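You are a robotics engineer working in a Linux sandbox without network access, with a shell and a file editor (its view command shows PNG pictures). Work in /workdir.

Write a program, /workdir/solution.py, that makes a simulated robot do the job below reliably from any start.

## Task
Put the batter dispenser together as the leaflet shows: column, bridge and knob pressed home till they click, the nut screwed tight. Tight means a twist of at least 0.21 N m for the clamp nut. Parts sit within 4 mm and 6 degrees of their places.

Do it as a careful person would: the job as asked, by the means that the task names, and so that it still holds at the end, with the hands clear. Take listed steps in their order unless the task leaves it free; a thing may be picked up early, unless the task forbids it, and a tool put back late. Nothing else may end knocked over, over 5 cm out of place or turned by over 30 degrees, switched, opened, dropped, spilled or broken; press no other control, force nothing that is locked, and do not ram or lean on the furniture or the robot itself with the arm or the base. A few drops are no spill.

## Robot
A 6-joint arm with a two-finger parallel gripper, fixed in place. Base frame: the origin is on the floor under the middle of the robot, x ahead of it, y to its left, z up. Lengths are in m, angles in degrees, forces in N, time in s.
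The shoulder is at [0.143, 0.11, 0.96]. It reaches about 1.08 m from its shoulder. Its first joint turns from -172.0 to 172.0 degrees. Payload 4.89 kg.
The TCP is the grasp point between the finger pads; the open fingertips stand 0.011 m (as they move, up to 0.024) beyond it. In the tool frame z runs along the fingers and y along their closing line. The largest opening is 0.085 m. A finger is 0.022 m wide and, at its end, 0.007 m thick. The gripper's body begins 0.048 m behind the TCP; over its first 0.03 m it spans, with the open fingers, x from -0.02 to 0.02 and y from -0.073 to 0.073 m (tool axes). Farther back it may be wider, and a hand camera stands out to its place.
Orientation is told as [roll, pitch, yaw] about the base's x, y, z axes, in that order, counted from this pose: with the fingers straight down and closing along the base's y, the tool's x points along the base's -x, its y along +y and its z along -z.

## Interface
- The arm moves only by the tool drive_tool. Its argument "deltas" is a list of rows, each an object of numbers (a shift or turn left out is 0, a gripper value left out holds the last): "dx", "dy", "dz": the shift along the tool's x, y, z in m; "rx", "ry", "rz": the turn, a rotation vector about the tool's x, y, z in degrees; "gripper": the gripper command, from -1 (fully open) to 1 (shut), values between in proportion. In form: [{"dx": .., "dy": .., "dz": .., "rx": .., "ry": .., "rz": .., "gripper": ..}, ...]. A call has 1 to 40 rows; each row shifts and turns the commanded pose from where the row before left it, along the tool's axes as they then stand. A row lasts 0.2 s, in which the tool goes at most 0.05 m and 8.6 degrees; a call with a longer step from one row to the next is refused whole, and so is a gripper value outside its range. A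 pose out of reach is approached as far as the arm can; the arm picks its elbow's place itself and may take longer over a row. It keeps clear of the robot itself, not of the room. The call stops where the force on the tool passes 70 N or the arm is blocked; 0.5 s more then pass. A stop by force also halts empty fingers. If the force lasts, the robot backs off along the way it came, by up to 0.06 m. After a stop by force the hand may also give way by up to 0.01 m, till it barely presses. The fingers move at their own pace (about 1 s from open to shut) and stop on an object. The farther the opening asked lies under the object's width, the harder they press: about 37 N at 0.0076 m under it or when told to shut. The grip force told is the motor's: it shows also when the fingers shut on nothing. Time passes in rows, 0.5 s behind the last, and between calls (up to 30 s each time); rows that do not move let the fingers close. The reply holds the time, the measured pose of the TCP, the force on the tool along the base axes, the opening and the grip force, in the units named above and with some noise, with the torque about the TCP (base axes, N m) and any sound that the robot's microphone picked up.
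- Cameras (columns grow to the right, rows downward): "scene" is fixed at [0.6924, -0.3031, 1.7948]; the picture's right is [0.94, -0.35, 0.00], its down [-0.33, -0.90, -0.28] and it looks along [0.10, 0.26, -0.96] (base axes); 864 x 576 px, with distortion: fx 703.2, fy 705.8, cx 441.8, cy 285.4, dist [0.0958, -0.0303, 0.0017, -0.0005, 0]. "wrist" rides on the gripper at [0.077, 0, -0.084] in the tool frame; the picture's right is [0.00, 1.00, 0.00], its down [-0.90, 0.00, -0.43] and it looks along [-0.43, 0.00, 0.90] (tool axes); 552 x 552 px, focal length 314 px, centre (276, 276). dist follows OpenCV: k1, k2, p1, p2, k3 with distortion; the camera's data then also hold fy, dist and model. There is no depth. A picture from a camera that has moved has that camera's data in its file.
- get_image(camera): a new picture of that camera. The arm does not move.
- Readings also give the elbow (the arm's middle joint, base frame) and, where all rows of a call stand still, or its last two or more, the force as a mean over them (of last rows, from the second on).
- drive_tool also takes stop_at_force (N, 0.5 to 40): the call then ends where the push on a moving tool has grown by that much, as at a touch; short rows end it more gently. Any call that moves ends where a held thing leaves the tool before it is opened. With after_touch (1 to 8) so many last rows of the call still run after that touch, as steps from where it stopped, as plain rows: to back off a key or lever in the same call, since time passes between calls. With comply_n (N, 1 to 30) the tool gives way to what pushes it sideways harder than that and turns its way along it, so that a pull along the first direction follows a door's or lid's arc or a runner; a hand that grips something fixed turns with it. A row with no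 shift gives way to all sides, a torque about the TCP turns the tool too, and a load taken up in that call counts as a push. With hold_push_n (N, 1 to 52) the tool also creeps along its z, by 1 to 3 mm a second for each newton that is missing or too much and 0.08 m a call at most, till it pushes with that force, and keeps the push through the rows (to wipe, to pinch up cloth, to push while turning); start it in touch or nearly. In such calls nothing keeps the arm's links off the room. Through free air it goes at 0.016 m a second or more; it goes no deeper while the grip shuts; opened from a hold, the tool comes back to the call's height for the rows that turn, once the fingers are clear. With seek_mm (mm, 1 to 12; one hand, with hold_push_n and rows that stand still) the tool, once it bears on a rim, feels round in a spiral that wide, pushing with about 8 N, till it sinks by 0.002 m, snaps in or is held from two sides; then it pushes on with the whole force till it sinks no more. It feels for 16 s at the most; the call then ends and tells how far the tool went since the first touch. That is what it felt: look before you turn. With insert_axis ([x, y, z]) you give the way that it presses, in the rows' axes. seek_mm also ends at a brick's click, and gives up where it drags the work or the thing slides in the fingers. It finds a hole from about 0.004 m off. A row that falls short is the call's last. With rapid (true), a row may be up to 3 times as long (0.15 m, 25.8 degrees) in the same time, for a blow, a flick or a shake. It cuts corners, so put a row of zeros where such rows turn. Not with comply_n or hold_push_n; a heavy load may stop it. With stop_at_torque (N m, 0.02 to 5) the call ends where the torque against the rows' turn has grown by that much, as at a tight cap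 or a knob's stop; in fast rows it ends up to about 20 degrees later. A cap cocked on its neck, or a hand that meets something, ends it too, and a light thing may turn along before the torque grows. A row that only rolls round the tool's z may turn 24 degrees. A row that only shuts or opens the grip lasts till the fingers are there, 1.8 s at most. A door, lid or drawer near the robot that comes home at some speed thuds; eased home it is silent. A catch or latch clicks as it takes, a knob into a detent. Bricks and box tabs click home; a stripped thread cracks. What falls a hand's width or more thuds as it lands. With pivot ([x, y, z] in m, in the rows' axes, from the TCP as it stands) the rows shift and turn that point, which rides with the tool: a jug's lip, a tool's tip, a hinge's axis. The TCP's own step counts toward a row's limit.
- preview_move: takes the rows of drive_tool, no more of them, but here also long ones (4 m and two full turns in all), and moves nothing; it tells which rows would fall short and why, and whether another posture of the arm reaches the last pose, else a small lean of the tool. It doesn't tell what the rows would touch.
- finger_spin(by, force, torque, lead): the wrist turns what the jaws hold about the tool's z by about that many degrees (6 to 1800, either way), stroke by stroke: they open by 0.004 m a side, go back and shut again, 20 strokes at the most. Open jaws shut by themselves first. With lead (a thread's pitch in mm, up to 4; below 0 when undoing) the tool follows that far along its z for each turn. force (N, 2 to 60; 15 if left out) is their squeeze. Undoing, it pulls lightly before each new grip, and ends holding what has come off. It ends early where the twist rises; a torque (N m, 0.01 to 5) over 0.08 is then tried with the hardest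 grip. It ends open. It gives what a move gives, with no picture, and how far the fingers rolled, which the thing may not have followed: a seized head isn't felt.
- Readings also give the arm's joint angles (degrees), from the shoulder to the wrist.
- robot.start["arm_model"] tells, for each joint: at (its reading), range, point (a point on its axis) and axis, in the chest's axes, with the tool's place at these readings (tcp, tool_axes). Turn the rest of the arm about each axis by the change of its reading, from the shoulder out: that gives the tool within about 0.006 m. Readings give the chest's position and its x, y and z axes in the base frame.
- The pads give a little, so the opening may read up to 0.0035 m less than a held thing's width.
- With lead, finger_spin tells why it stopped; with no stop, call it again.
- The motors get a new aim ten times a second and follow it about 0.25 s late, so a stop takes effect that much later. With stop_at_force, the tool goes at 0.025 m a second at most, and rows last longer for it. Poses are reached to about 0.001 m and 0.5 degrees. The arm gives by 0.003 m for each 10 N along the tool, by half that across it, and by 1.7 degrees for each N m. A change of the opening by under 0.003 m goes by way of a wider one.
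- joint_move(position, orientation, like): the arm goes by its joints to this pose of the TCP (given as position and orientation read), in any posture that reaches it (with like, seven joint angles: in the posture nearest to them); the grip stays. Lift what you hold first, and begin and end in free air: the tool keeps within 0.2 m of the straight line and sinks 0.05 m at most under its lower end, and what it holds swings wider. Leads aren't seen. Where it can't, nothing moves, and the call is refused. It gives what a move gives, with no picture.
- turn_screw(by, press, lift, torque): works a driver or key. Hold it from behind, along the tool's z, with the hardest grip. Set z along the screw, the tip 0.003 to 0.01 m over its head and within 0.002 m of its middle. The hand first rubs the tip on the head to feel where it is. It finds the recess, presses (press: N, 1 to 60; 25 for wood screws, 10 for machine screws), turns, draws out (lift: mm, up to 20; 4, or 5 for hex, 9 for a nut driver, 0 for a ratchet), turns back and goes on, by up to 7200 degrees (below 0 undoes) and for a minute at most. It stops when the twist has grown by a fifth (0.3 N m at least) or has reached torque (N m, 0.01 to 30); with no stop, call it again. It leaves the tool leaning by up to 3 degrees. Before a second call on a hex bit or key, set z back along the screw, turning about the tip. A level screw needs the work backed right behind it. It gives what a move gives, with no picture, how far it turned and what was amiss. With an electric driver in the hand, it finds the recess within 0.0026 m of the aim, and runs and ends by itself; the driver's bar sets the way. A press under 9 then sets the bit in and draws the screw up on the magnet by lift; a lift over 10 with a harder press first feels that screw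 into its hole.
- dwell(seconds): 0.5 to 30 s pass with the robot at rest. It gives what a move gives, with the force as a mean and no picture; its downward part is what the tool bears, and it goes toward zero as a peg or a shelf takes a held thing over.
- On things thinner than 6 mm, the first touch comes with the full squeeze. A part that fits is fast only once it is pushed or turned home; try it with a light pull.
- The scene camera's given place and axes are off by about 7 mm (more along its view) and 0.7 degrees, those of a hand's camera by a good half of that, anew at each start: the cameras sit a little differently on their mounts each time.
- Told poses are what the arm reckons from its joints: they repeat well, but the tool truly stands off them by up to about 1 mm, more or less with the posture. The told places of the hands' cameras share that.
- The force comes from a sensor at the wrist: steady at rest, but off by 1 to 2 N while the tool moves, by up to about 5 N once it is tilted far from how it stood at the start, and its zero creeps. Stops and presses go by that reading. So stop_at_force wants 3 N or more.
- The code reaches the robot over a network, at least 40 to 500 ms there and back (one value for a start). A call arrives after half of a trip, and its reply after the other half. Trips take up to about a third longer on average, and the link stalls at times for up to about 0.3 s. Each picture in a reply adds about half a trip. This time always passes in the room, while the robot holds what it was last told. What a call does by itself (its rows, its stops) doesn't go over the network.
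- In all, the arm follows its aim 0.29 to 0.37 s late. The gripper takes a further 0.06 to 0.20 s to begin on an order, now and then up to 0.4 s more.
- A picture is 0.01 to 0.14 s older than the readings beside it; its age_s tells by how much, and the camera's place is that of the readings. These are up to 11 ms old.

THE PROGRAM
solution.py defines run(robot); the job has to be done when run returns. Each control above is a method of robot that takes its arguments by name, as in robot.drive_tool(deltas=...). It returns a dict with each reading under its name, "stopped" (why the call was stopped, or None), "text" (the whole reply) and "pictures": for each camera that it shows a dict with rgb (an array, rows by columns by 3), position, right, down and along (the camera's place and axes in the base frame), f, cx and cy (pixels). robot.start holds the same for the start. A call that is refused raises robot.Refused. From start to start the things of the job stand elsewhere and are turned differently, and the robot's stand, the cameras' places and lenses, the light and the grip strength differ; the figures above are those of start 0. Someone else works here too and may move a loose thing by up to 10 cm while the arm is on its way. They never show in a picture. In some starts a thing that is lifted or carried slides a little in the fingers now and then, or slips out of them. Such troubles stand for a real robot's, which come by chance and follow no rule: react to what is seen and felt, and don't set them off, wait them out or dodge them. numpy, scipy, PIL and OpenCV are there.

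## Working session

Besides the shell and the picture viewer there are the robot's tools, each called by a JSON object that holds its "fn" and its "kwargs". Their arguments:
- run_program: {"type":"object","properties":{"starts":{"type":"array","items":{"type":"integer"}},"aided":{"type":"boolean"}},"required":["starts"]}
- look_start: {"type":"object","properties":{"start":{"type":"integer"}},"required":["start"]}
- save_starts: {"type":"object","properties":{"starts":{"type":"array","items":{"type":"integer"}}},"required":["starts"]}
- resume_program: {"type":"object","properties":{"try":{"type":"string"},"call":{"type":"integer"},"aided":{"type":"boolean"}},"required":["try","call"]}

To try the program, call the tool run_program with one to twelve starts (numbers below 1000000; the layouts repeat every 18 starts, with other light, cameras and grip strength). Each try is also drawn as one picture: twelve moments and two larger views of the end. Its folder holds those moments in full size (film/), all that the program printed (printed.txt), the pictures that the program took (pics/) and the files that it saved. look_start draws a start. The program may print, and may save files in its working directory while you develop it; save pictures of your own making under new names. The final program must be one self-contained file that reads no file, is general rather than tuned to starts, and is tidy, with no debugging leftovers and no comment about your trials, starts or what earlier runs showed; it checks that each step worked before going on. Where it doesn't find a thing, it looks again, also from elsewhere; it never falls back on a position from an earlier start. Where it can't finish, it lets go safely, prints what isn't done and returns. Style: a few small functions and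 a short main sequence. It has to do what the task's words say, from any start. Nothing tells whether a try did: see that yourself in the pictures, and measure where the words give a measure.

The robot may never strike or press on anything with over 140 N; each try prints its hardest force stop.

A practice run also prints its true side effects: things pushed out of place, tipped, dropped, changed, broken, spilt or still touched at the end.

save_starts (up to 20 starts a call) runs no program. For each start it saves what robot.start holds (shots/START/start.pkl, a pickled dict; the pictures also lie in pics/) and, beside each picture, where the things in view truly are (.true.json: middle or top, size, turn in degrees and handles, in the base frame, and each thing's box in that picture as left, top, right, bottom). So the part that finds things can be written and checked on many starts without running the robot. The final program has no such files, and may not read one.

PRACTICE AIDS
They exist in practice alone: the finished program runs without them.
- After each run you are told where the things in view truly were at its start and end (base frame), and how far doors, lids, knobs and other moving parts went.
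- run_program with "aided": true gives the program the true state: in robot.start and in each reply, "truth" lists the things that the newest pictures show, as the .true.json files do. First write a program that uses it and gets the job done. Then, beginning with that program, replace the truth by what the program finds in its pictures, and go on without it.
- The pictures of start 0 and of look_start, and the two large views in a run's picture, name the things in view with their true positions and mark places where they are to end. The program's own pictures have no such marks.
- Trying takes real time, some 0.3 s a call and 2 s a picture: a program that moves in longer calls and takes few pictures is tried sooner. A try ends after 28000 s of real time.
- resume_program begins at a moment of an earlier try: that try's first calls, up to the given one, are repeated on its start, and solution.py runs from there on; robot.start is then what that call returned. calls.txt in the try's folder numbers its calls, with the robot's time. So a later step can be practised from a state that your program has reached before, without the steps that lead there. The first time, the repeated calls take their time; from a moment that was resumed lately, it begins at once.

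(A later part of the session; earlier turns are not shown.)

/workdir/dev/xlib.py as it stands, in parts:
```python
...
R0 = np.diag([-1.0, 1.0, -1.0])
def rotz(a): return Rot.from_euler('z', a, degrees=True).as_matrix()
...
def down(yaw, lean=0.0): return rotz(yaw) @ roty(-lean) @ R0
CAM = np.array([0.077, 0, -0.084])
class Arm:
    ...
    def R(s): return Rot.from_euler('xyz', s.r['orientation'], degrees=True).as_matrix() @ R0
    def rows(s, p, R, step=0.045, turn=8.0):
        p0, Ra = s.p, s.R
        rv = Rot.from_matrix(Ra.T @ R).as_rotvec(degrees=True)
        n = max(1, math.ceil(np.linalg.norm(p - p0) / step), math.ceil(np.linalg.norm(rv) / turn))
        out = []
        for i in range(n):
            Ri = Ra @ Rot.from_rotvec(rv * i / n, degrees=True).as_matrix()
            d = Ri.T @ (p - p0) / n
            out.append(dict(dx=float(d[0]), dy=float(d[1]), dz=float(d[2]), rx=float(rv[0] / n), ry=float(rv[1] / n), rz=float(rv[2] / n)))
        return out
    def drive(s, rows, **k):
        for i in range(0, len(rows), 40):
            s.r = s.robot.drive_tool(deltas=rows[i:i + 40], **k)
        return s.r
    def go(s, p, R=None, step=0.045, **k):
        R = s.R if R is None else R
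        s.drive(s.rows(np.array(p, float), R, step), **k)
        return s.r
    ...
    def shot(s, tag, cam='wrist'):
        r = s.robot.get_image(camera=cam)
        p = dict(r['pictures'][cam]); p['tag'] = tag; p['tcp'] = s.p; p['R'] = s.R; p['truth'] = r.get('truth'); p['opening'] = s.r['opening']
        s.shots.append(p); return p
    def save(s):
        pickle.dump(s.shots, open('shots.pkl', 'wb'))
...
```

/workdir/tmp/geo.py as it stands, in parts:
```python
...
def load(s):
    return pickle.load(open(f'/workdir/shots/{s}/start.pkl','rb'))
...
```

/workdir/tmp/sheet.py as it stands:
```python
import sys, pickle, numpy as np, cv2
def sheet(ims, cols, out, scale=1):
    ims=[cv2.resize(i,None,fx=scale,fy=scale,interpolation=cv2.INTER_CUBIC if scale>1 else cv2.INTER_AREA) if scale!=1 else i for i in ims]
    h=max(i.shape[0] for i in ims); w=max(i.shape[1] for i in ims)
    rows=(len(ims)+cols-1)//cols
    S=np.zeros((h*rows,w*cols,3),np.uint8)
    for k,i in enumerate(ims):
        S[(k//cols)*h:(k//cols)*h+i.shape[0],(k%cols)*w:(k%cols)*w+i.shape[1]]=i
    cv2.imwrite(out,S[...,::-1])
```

View /workdir/tmp/a.png

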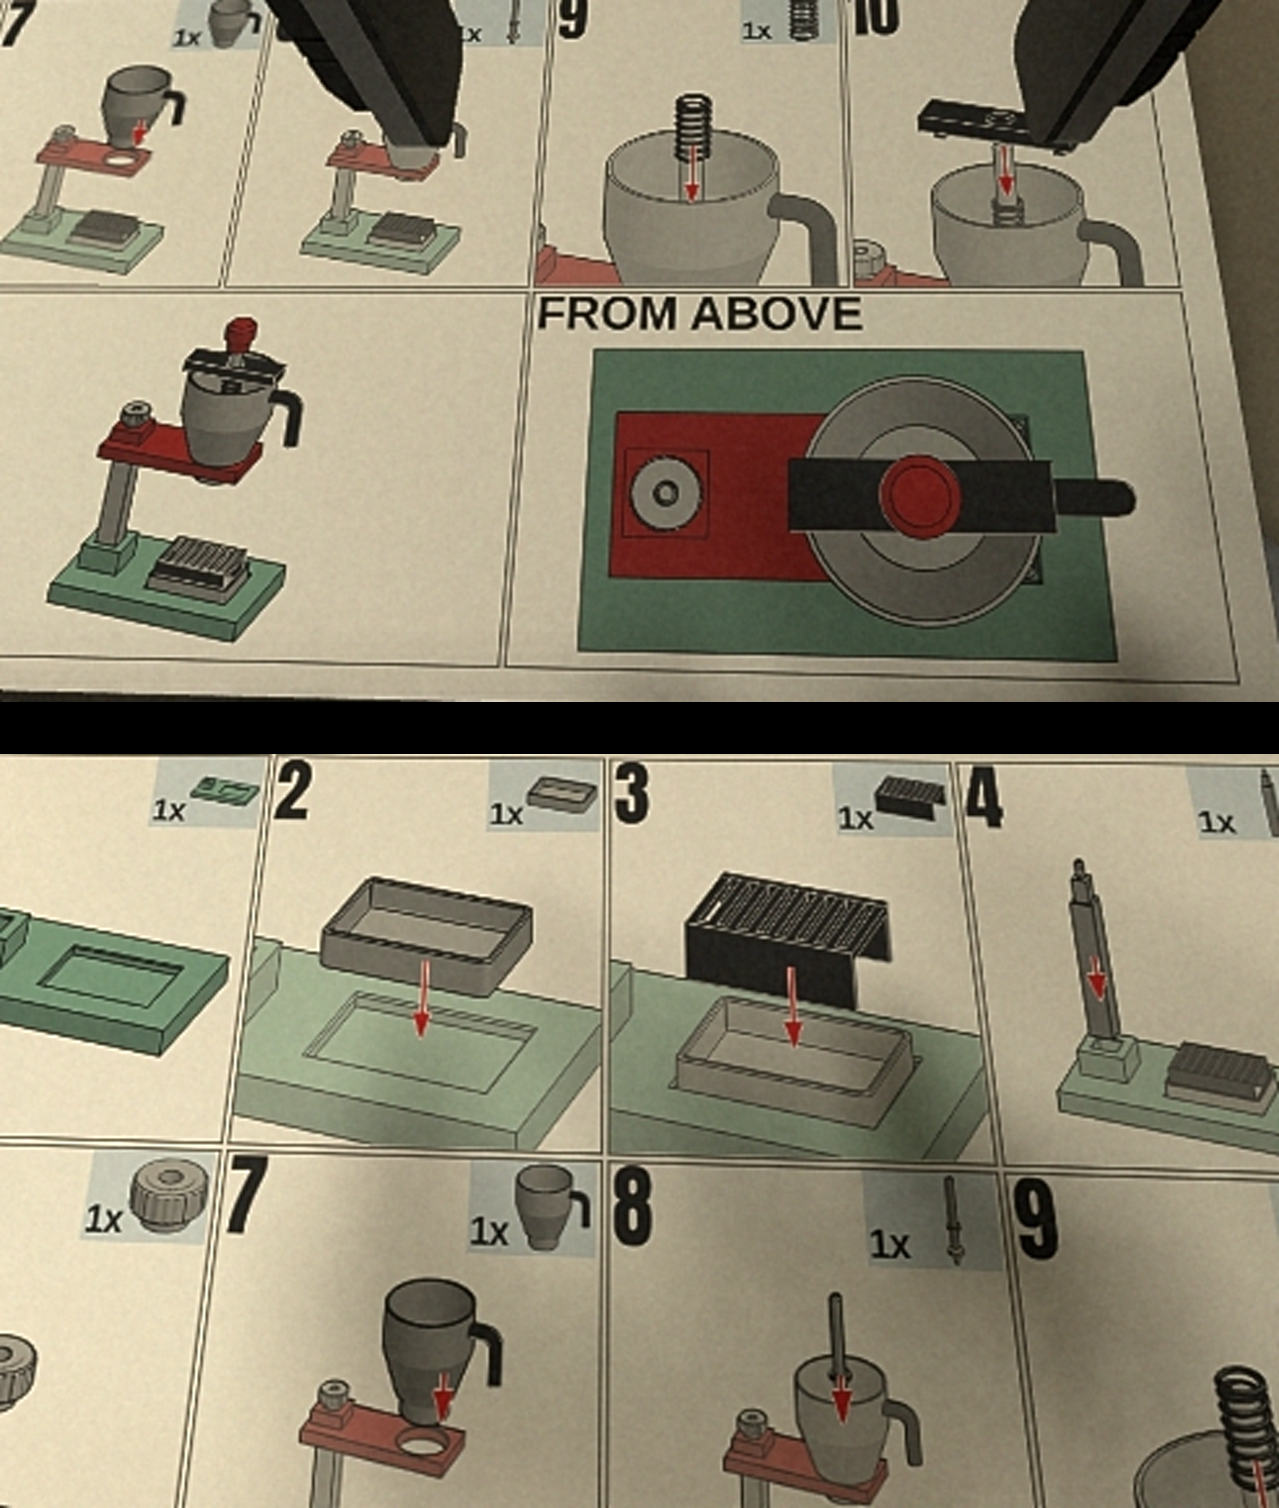

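```bash
cd /workdir; cat > dev/x2.py <<'E'
def run(robot):
    a = Arm(robot)
    W = rotz(-45); B = W @ np.array([0.46, 0.435, 0])
    def w(u, v, z): return B + W @ np.array([u, v, z])
    def view(tag, P, yaw, lean, dist, up=8):
        R = down(yaw, lean)
        ang = np.radians(25.5 - up)
        d = R @ np.array([-np.sin(ang), 0, np.cos(ang)])
        p = P - d * dist - R @ CAM
        if np.linalg.norm(p[:2] - a.p[:2]) > 0.03 or np.abs(R - a.R).max() > 0.2:
            a.go(np.r_[a.p[:2], max(1.0, a.p[2])]); a.go(np.r_[p[:2], max(1.0, p[2])], R)
        a.go(p, R); a.drive([{}] * 2)
        print(tag, np.round(a.p - p, 4), a.r['stopped'], a.r['joint angles'])
        a.shot(tag)
    base = w(0, 0.175, 0.76)
    for yaw, lean, d in [(45, -17, 0.2), (-45, -17, 0.2), (-135, -17, 0.2), (135, -17, 0.2), (45, 20, 0.22), (-45, 20, 0.22), (0, 0, 0.3)]:
        view('base', base, yaw, lean, d)
    view('socket', w(-0.06, 0.175, 0.782), 45, -17, 0.13)
    view('socket', w(-0.06, 0.175, 0.782), -45, 10, 0.13)
    view('recess', w(0.03, 0.175, 0.76), 45, -17, 0.14)
    for tag, P in [('pan', w(-0.07, 0.04, 0.766)), ('grate', w(0.04, 0.04, 0.774)), ('bridge', w(0.01, -0.045, 0.769)), ('hopper', w(0.155, 0.033, 0.855)), ('column', w(-0.214, 0.04, 0.918)), ('rod', w(-0.156, 0.04, 0.892))]:
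        view(tag, P, 45, -17, 0.15)
        view(tag, P, 45, 25, 0.15)
    view('arm', np.array([0.573, 0.21, 0.764]), 45, -17, 0.30)
    view('arm', np.array([0.573, 0.21, 0.764]), -135, 10, 0.18)
    for tag, P in [('spring', [0.69, -0.251, 0.76]), ('nut', [0.706, -0.164, 0.756]), ('knob', [0.51, -0.065, 0.755])]:
        view(tag, np.array(P), 45, -17, 0.16)
        view(tag, np.array(P), 45, 55, 0.11)
    view('bridge', w(0.01, -0.045, 0.759), 45, 60, 0.13)
    view('hopper', w(0.17, 0.033, 0.80), 45, 62, 0.2)
    view('colrod', w(-0.185, 0.04, 0.80), 45, 65, 0.16)
    view('colrod', w(-0.185, 0.04, 0.89), 45, 72, 0.14)
    view('grate', w(0.04, 0.04, 0.76), -45, 35, 0.15)
    a.go(np.r_[a.p[:2], 1.05])
    a.save()
E
cat dev/xlib.py dev/x2.py > solution.py
```

```text
(no output)
```

{"fn": "run_program", "kwargs": {"starts": [5], "aided": true}}

```text
start 5: the program ran to its end; ended at 204 s after 176 calls; force stops 0; side effects: none; picture: runs/004_start5/film.png
truly, at the start (base frame, m): drip pan middle [0.612, 0.06, 0.757], turned -45.0 degrees; drip grate middle [0.689, -0.018, 0.761], turned -45.0 degrees; ring arm middle [0.573, 0.21, 0.752], turned -40.0 degrees; batter hopper middle [0.779, -0.116, 0.801], turned -45.0 degrees; plunger rod middle [0.551, 0.121, 0.822], turned -45.0 degrees; return spring middle [0.69, -0.251, 0.758], turned -55.0 degrees; stand column middle [0.51, 0.162, 0.833], turned -45.0 degrees; clamp nut middle [0.706, -0.164, 0.756], turned 135.0 degrees; guide bridge middle [0.609, -0.056, 0.759], turned -45.0 degrees; plunger knob middle [0.51, -0.065, 0.755], turned -138.0 degrees; draining board middle [0.633, -0.018, 0.755], turned -45.0 degrees
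truly, at the end (base frame, m): drip pan middle [0.612, 0.06, 0.757], turned -45.0 degrees; drip grate middle [0.689, -0.018, 0.761], turned -45.0 degrees; ring arm middle [0.573, 0.21, 0.752], turned -40.0 degrees; batter hopper middle [0.779, -0.116, 0.801], turned -45.0 degrees; plunger rod middle [0.551, 0.121, 0.822], turned -45.0 degrees; return spring middle [0.69, -0.251, 0.758], turned -55.0 degrees; clamp nut middle [0.706, -0.164, 0.756], turned 135.0 degrees; guide bridge middle [0.609, -0.056, 0.759], turned -45.0 degrees; plunger knob middle [0.51, -0.065, 0.755], turned -138.0 degrees; draining board middle [0.633, -0.018, 0.755], turned -45.0 degrees; dispenser base middle [0.757, 0.106, 0.761], turned -45.0 degrees
]
base [-0.0107  0.0177  0.1174] None [-3.4, 18.2, 0.0, 96.2, 131.2, 88.5, 175.2]
base [ 0.0006 -0.0009 -0.0004] None [4.9, 31.1, 0.0, 96.2, 140.7, 105.1, 48.0]
base [-0.0002 -0.0001  0.0005] None [-2.2, 29.2, 0.0, 79.7, 109.0, 90.5, -2.0]
socket [-0.0003  0.0003  0.0001] None [7.4, 48.2, 0.0, 68.8, 103.1, 100.0, -36.2]
socket [0.0002 0.0001 0.0001] None [2.0, 35.9, 0.0, 93.7, 136.6, 97.4, 46.3]
recess [ 0.     -0.0004 -0.0001] None [2.5, 55.2, 0.0, 57.6, 100.3, 101.5, -41.2]
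pan [-0.0004  0.0002  0.    ] None [0.9, 33.7, 0.0, 95.4, 116.6, 101.8, -42.8]
pan [ 0.0003  0.0005 -0.0008] None [-17.1, 20.7, 0.0, 126.1, 159.2, 68.2, -59.4]
grate [ 0.0001 -0.0005  0.0001] None [-5.5, 40.4, 0.0, 82.3, 111.7, 103.0, -49.3]
grate [ 0.0007 -0.     -0.0001] None [-22.5, 27.2, 0.0, 111.4, 148.6, 67.2, -65.4]
bridge [-0.0007  0.0006 -0.0004] None [-9.8, 31.6, 0.0, 99.3, 121.0, 103.6, -53.7]
bridge [-0.0008 -0.0007 -0.0004] None [-30.5, 19.9, 0.0, 123.8, 150.4, 66.0, -73.7]
hopper [-0.0008 -0.0011  0.0001] None [-11.3, 45.3, 0.0, 60.7, 96.4, 104.0, -55.2]
hopper [-0.0004 -0.     -0.    ] None [-27.0, 29.6, 0.0, 91.7, 129.8, 66.1, -70.4]
column [-0.0002  0.0001  0.0003] None [11.4, 15.3, 0.0, 97.0, 98.0, 99.0, -32.7]
column [ 0.0006  0.0007 -0.0001] None [-6.4, -8.4, 0.0, 129.9, 137.7, 70.5, -48.4]
rod [-0.0006 -0.0004 -0.0006] None [6.9, 19.8, 0.0, 95.3, 101.2, 100.4, -36.8]
rod [-0.0003 -0.0002 -0.0003] None [-11.5, -1.5, 0.0, 127.7, 140.7, 69.4, -53.9]
arm [ 0.0005 -0.0004 -0.0005] None [14.5, 25.4, 0.0, 83.4, 94.1, 98.5, -29.5]
arm [-0.0002  0.0004 -0.0003] None [10.4, 23.0, 0.0, 105.6, 120.3, 95.7, 145.9]
spring [-0.1203  0.3259  0.1814] None [1.1, 13.7, 0.0, 95.0, 102.5, 98.6, 175.3]
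spring [-0.0897  0.3421  0.1895] None [-1.0, 13.7, 0.0, 94.8, 102.0, 96.6, 175.3]
nut [-0.1329  0.2236  0.1866] None [-1.4, 13.7, 0.0, 94.6, 101.7, 96.6, 175.4]
nut [-0.103   0.2441  0.1936] None [-2.9, 13.9, 0.0, 94.5, 101.3, 94.8, 175.2]
knob [0.0642 0.1148 0.1875] None [-3.2, 13.6, 0.0, 94.4, 101.0, 94.8, 175.4]
knob [0.0908 0.1369 0.1942] None [-4.6, 13.5, 0.0, 94.9, 100.8, 93.0, 175.2]
bridge [0.0084 0.1392 0.1868] None [-6.1, 13.2, 0.0, 94.8, 99.9, 91.2, 175.5]
hopper [-0.1078  0.2374  0.1325] None [-8.2, 13.5, 0.0, 94.5, 99.2, 88.8, 175.1]
colrod [ 0.1112 -0.0457  0.1447] None [-8.9, 13.3, 0.0, 94.3, 98.2, 87.7, 175.3]
colrod [ 0.0992 -0.057   0.0601] None [-10.1, 13.1, 0.0, 94.7, 97.5, 85.4, 175.3]
grate [ 0.0001 -0.0011  0.0003] None [-5.4, 33.0, 0.0, 117.0, 178.6, 111.5, 34.1]
```

```bash
cd /workdir; python3 - <<'E'
import sys; sys.path.insert(0,'/workdir/tmp')
from sheet import *
S=pickle.load(open('/workdir/runs/004_start5/shots.pkl','rb'))
print([(i,s['tag']) for i,s in enumerate(S)])
sheet([S[i]['rgb'][:420] for i in (0,4,7,8,9,10,11,12,13,14,15,16)],3,'/workdir/tmp/a.png',1)
E
```

```text
[(0, 'base'), (1, 'base'), (2, 'base'), (3, 'base'), (4, 'base'), (5, 'base'), (6, 'base'), (7, 'socket'), (8, 'socket'), (9, 'recess'), (10, 'pan'), (11, 'pan'), (12, 'grate'), (13, 'grate'), (14, 'bridge'), (15, 'bridge'), (16, 'hopper'), (17, 'hopper'), (18, 'column'), (19, 'column'), (20, 'rod'), (21, 'rod'), (22, 'arm'), (23, 'arm'), (24, 'spring'), (25, 'spring'), (26, 'nut'), (27, 'nut'), (28, 'knob'), (29, 'knob'), (30, 'bridge'), (31, 'hopper'), (32, 'colrod'), (33, 'colrod'), (34, 'grate')]
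```

View /workdir/tmp/a.png

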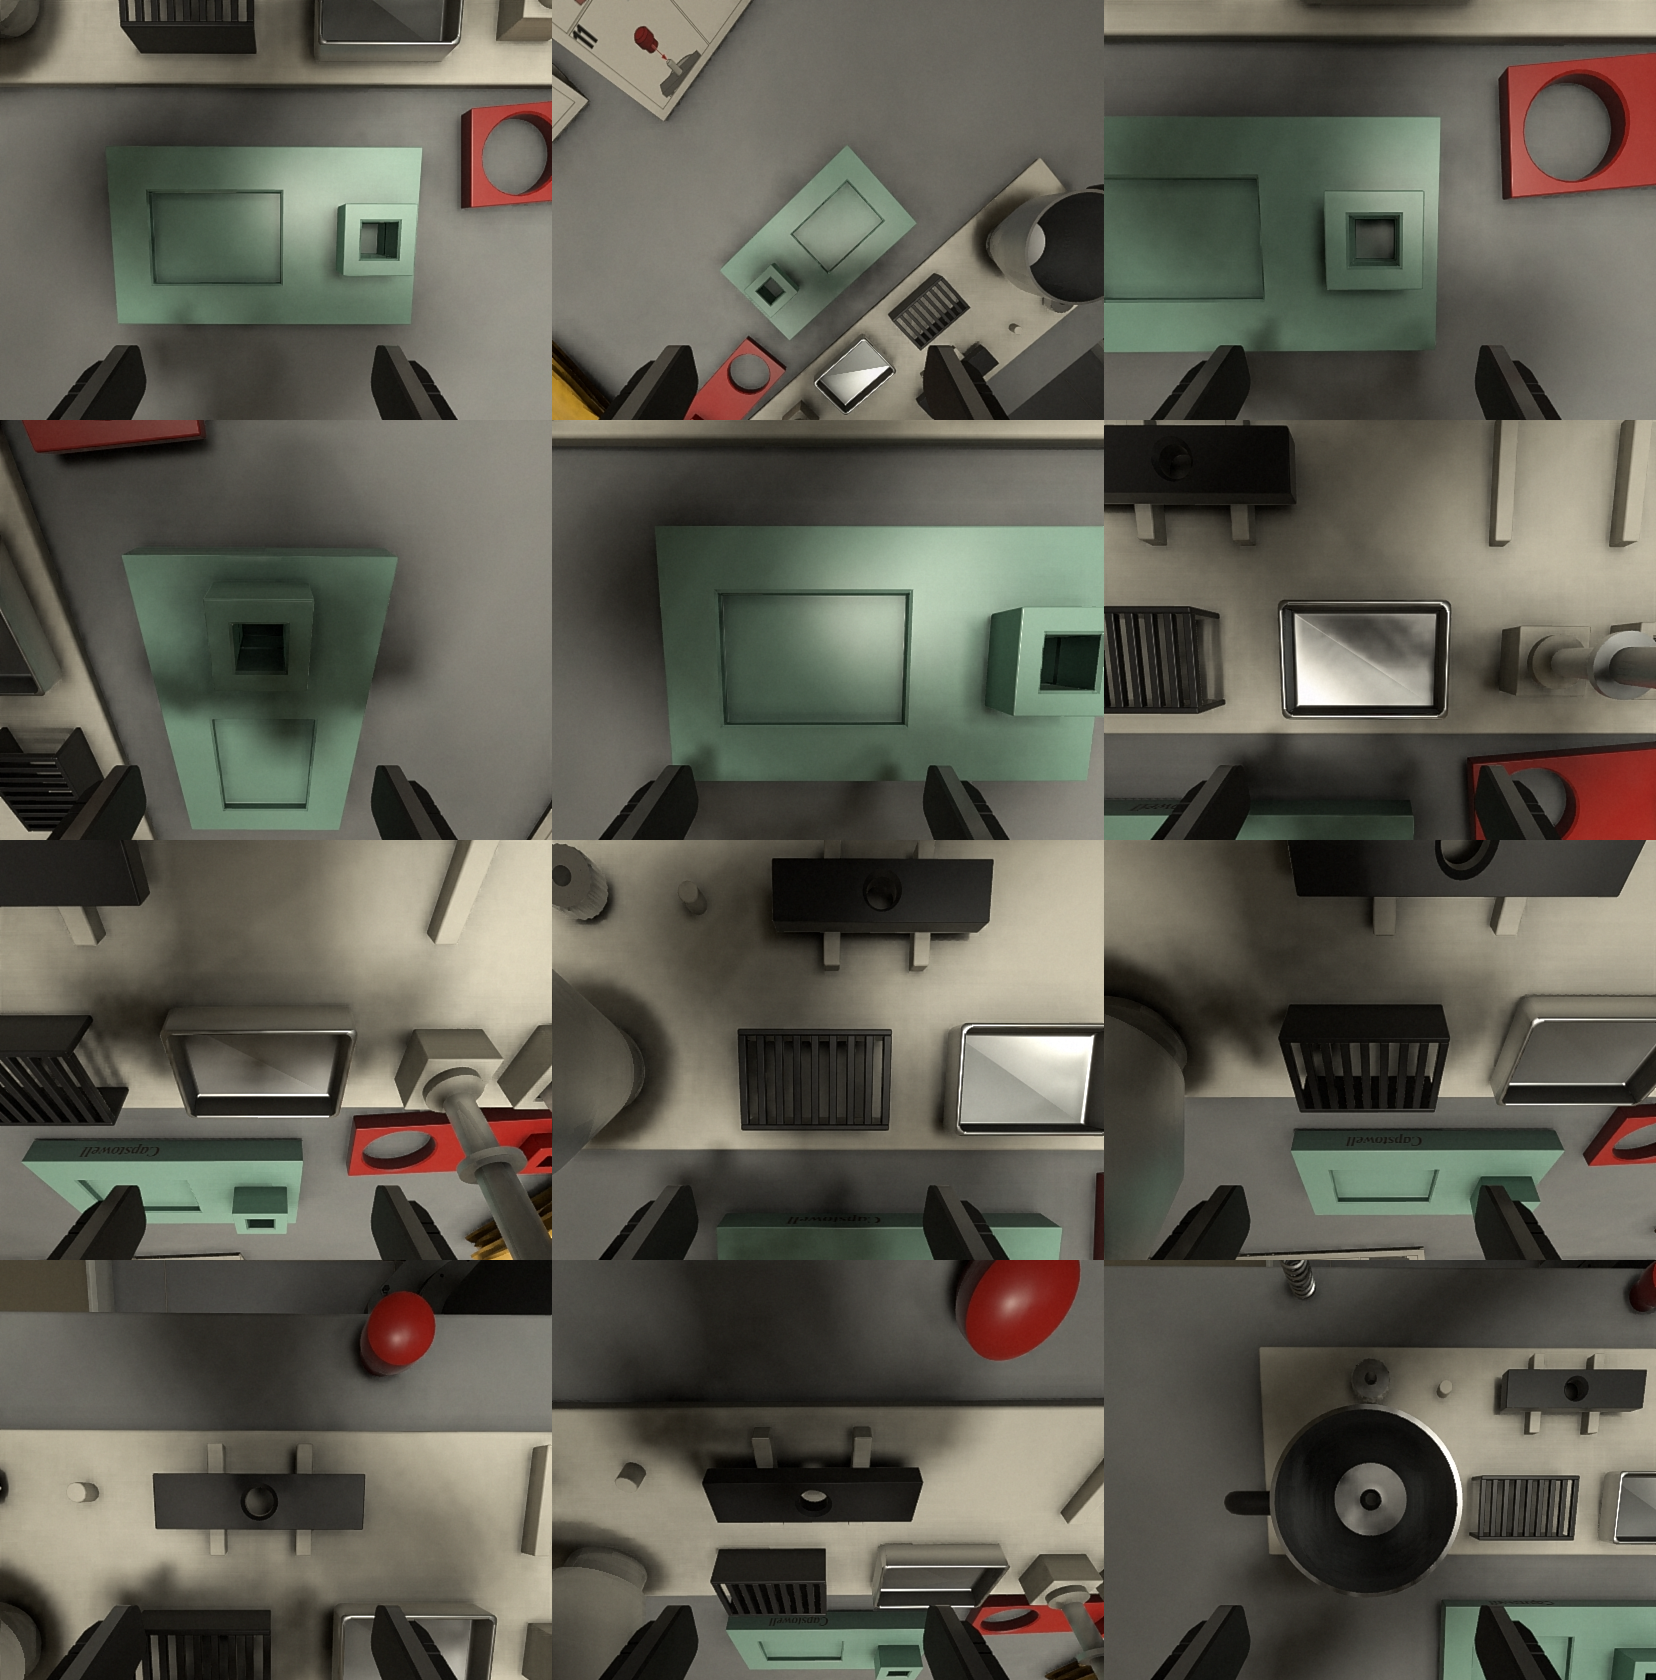

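```bash
cd /workdir; python3 - <<'E'
s=open('dev/xlib.py').read()
a=s.index("    def rows(s"); b=s.index("    def drive(s")
new='''    def rows(s, p, R, step=0.045, turn=7.5):
        p0, Ra = s.p, s.R
        (y0, t0), (y1, t1) = split(Ra), split(R)
        ang = abs(y1 - y0) + np.linalg.norm(t1 - t0)
        n = max(1, math.ceil(np.linalg.norm(p - p0) / step), math.ceil(ang / turn))
        out = []
        for i in range(1, n + 1):
            Rb = rotz(y0 + (y1 - y0) * i / n) @ Rot.from_rotvec(t0 + (t1 - t0) * i / n, degrees=True).as_matrix() @ R0
            d = Ra.T @ (p - p0) / n
            rv = Rot.from_matrix(Ra.T @ Rb).as_rotvec(degrees=True)
            out.append(dict(zip(('dx', 'dy', 'dz', 'rx', 'ry', 'rz'), map(float, np.r_[d, rv]))))
            Ra = Rb
        return out
'''
s=s[:a]+new+s[b:]
s=s.replace("CAM = np","""def split(R):
    q = Rot.from_matrix(R @ R0).as_quat()
    yaw = (np.degrees(2 * np.arctan2(q[2], q[3])) + 180) % 360 - 180
    return yaw, Rot.from_matrix(rotz(-yaw) @ R @ R0).as_rotvec(degrees=True)
CAM = np""")
open('dev/xlib.py','w').write(s)
s=open('dev/x2.py').read()
a=s.index("    base = w("); b=s.index("    for tag, P in [('spring'")
s=s[:a]+'''    base = w(0, 0.175, 0.76)
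    for yaw, lean, d in [(45, -17, 0.2), (-45, -17, 0.2), (-135, -17, 0.2), (135, -17, 0.2), (45, 20, 0.22), (-45, 20, 0.22), (0, 0, 0.3)]:
        view('base', base, yaw, lean, d)
    view('arm', np.array([0.573, 0.21, 0.764]), -135, -17, 0.2)
    view('arm', np.array([0.573, 0.21, 0.764]), -135, 30, 0.18)
'''+s[b:]
open('dev/x2.py','w').write(s)
E
cat dev/xlib.py dev/x2.py > solution.py
```

```text
(no output)
```

{"fn": "run_program", "kwargs": {"starts": [5]}}

```text
start 5: the program ran to its end; ended at 152 s after 99 calls; force stops 0; side effects: none; picture: runs/005_start5/film.png
truly, at the start (base frame, m): drip pan middle [0.612, 0.06, 0.757], turned -45.0 degrees; drip grate middle [0.689, -0.018, 0.761], turned -45.0 degrees; ring arm middle [0.573, 0.21, 0.752], turned -40.0 degrees; batter hopper middle [0.779, -0.116, 0.801], turned -45.0 degrees; plunger rod middle [0.551, 0.121, 0.822], turned -45.0 degrees; return spring middle [0.69, -0.251, 0.758], turned -55.0 degrees; stand column middle [0.51, 0.162, 0.833], turned -45.0 degrees; clamp nut middle [0.706, -0.164, 0.756], turned 135.0 degrees; guide bridge middle [0.609, -0.056, 0.759], turned -45.0 degrees; plunger knob middle [0.51, -0.065, 0.755], turned -138.0 degrees; draining board middle [0.633, -0.018, 0.755], turned -45.0 degrees
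truly, at the end (base frame, m): drip pan middle [0.612, 0.06, 0.757], turned -45.0 degrees; drip grate middle [0.689, -0.018, 0.761], turned -45.0 degrees; ring arm middle [0.573, 0.21, 0.752], turned -40.0 degrees; batter hopper middle [0.779, -0.116, 0.801], turned -45.0 degrees; plunger rod middle [0.551, 0.121, 0.822], turned -45.0 degrees; return spring middle [0.69, -0.251, 0.758], turned -55.0 degrees; clamp nut middle [0.706, -0.164, 0.756], turned 135.0 degrees; guide bridge middle [0.609, -0.056, 0.759], turned -45.0 degrees; plunger knob middle [0.51, -0.065, 0.755], turned -138.0 degrees; draining board middle [0.633, -0.018, 0.755], turned -45.0 degrees; dispenser base middle [0.757, 0.106, 0.761], turned -45.0 degrees
base [ 0.      0.001  -0.0004] None [4.1, 49.3, 0.0, 59.5, 96.0, 101.0, -39.9]
base [ 0.0002 -0.0002  0.0003] None [-8.3, 46.0, 0.0, 65.3, 97.7, 79.8, 35.5]
base [-0.0004  0.     -0.0002] None [-10.5, 29.1, 0.0, 102.5, 141.3, 76.1, 125.8]
base [-0.0009  0.0006 -0.0001] None [5.1, 32.2, 0.0, 97.5, 140.9, 102.8, -131.1]
base [-0.0003 -0.0005 -0.0004] None [-10.3, 27.8, 0.0, 101.3, 140.8, 73.8, -53.7]
base [-0.0007 -0.0003 -0.0002] None [4.9, 31.0, 0.0, 96.3, 140.4, 105.0, 48.0]
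base [-0.0007  0.0004 -0.    ] None [-2.4, 29.1, 0.0, 79.8, 109.0, 89.8, -2.3]
arm [-0.0008 -0.0005  0.0005] None [-1.1, 11.1, 0.0, 129.9, 152.9, 77.7, 135.1]
arm [ 0.0001 -0.0013 -0.0004] None [15.7, 36.0, 0.0, 84.5, 93.7, 104.3, 154.2]
spring [ 0.0008 -0.0001  0.0006] None [-23.7, 43.3, 0.0, 78.9, 115.6, 106.0, -67.7]
spring [ 0.0005  0.0002 -0.0002] None [-50.1, 41.9, 0.0, 102.0, 136.4, 35.5, -99.0]
nut [0.0014 0.0005 0.0107] None [-17.1, 42.4, 0.0, 79.1, 114.0, 103.6, -61.6]
nut [ 0.0005  0.0009 -0.0003] None [-43.3, 41.5, 0.0, 108.5, 152.2, 35.0, -87.1]
knob [ 0.0004  0.0004 -0.0005] None [-12.5, 22.1, 0.0, 116.6, 129.3, 104.2, -56.4]
knob [-0.0006  0.0008 -0.0002] None [-53.4, 24.4, 0.0, 144.8, 157.6, 35.9, -104.2]
bridge [ 0.0015 -0.0004  0.0005] None [-46.5, 32.9, 0.0, 133.2, 163.8, 29.7, -93.2]
hopper [-0.0002  0.0009  0.0008] None [-45.8, 37.0, 0.0, 107.3, 143.1, 27.9, -91.4]
colrod [ 0.0003  0.     -0.0004] None [-38.1, 32.9, 0.0, 158.3, 205.2, 25.7, -74.2]
colrod [ 0.0003  0.0003 -0.0002] None [-37.3, 16.7, 0.0, 157.7, 196.2, 19.7, -66.9]
grate [ 0.0005  0.0002 -0.0002] None [-5.2, 33.1, 0.0, 117.0, 178.6, 111.6, 34.1]
```

```bash
cd /workdir; python3 - <<'E'
import sys; sys.path.insert(0,'/workdir/tmp')
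from sheet import *
S=pickle.load(open('/workdir/runs/005_start5/shots.pkl','rb'))
print([(i,s['tag']) for i,s in enumerate(S)])
def c(i,x0,y0,x1,y1,g=1.4): 
    a=S[i]['rgb'][y0:y1,x0:x1][::-1,::-1].astype(float)
    return np.clip(255*(a/255)**0.65,0,255).astype(np.uint8)
sheet([c(i,146,100,406,360) for i in (8,10,12,14,15,18)],3,'/workdir/tmp/a.png',2.2)
sheet([c(i,0,0,552,480) for i in (7,16,17,19)],2,'/workdir/tmp/b.png',1.5)
E
```

```text
[(0, 'base'), (1, 'base'), (2, 'base'), (3, 'base'), (4, 'base'), (5, 'base'), (6, 'base'), (7, 'arm'), (8, 'arm'), (9, 'spring'), (10, 'spring'), (11, 'nut'), (12, 'nut'), (13, 'knob'), (14, 'knob'), (15, 'bridge'), (16, 'hopper'), (17, 'colrod'), (18, 'colrod'), (19, 'grate')]
```

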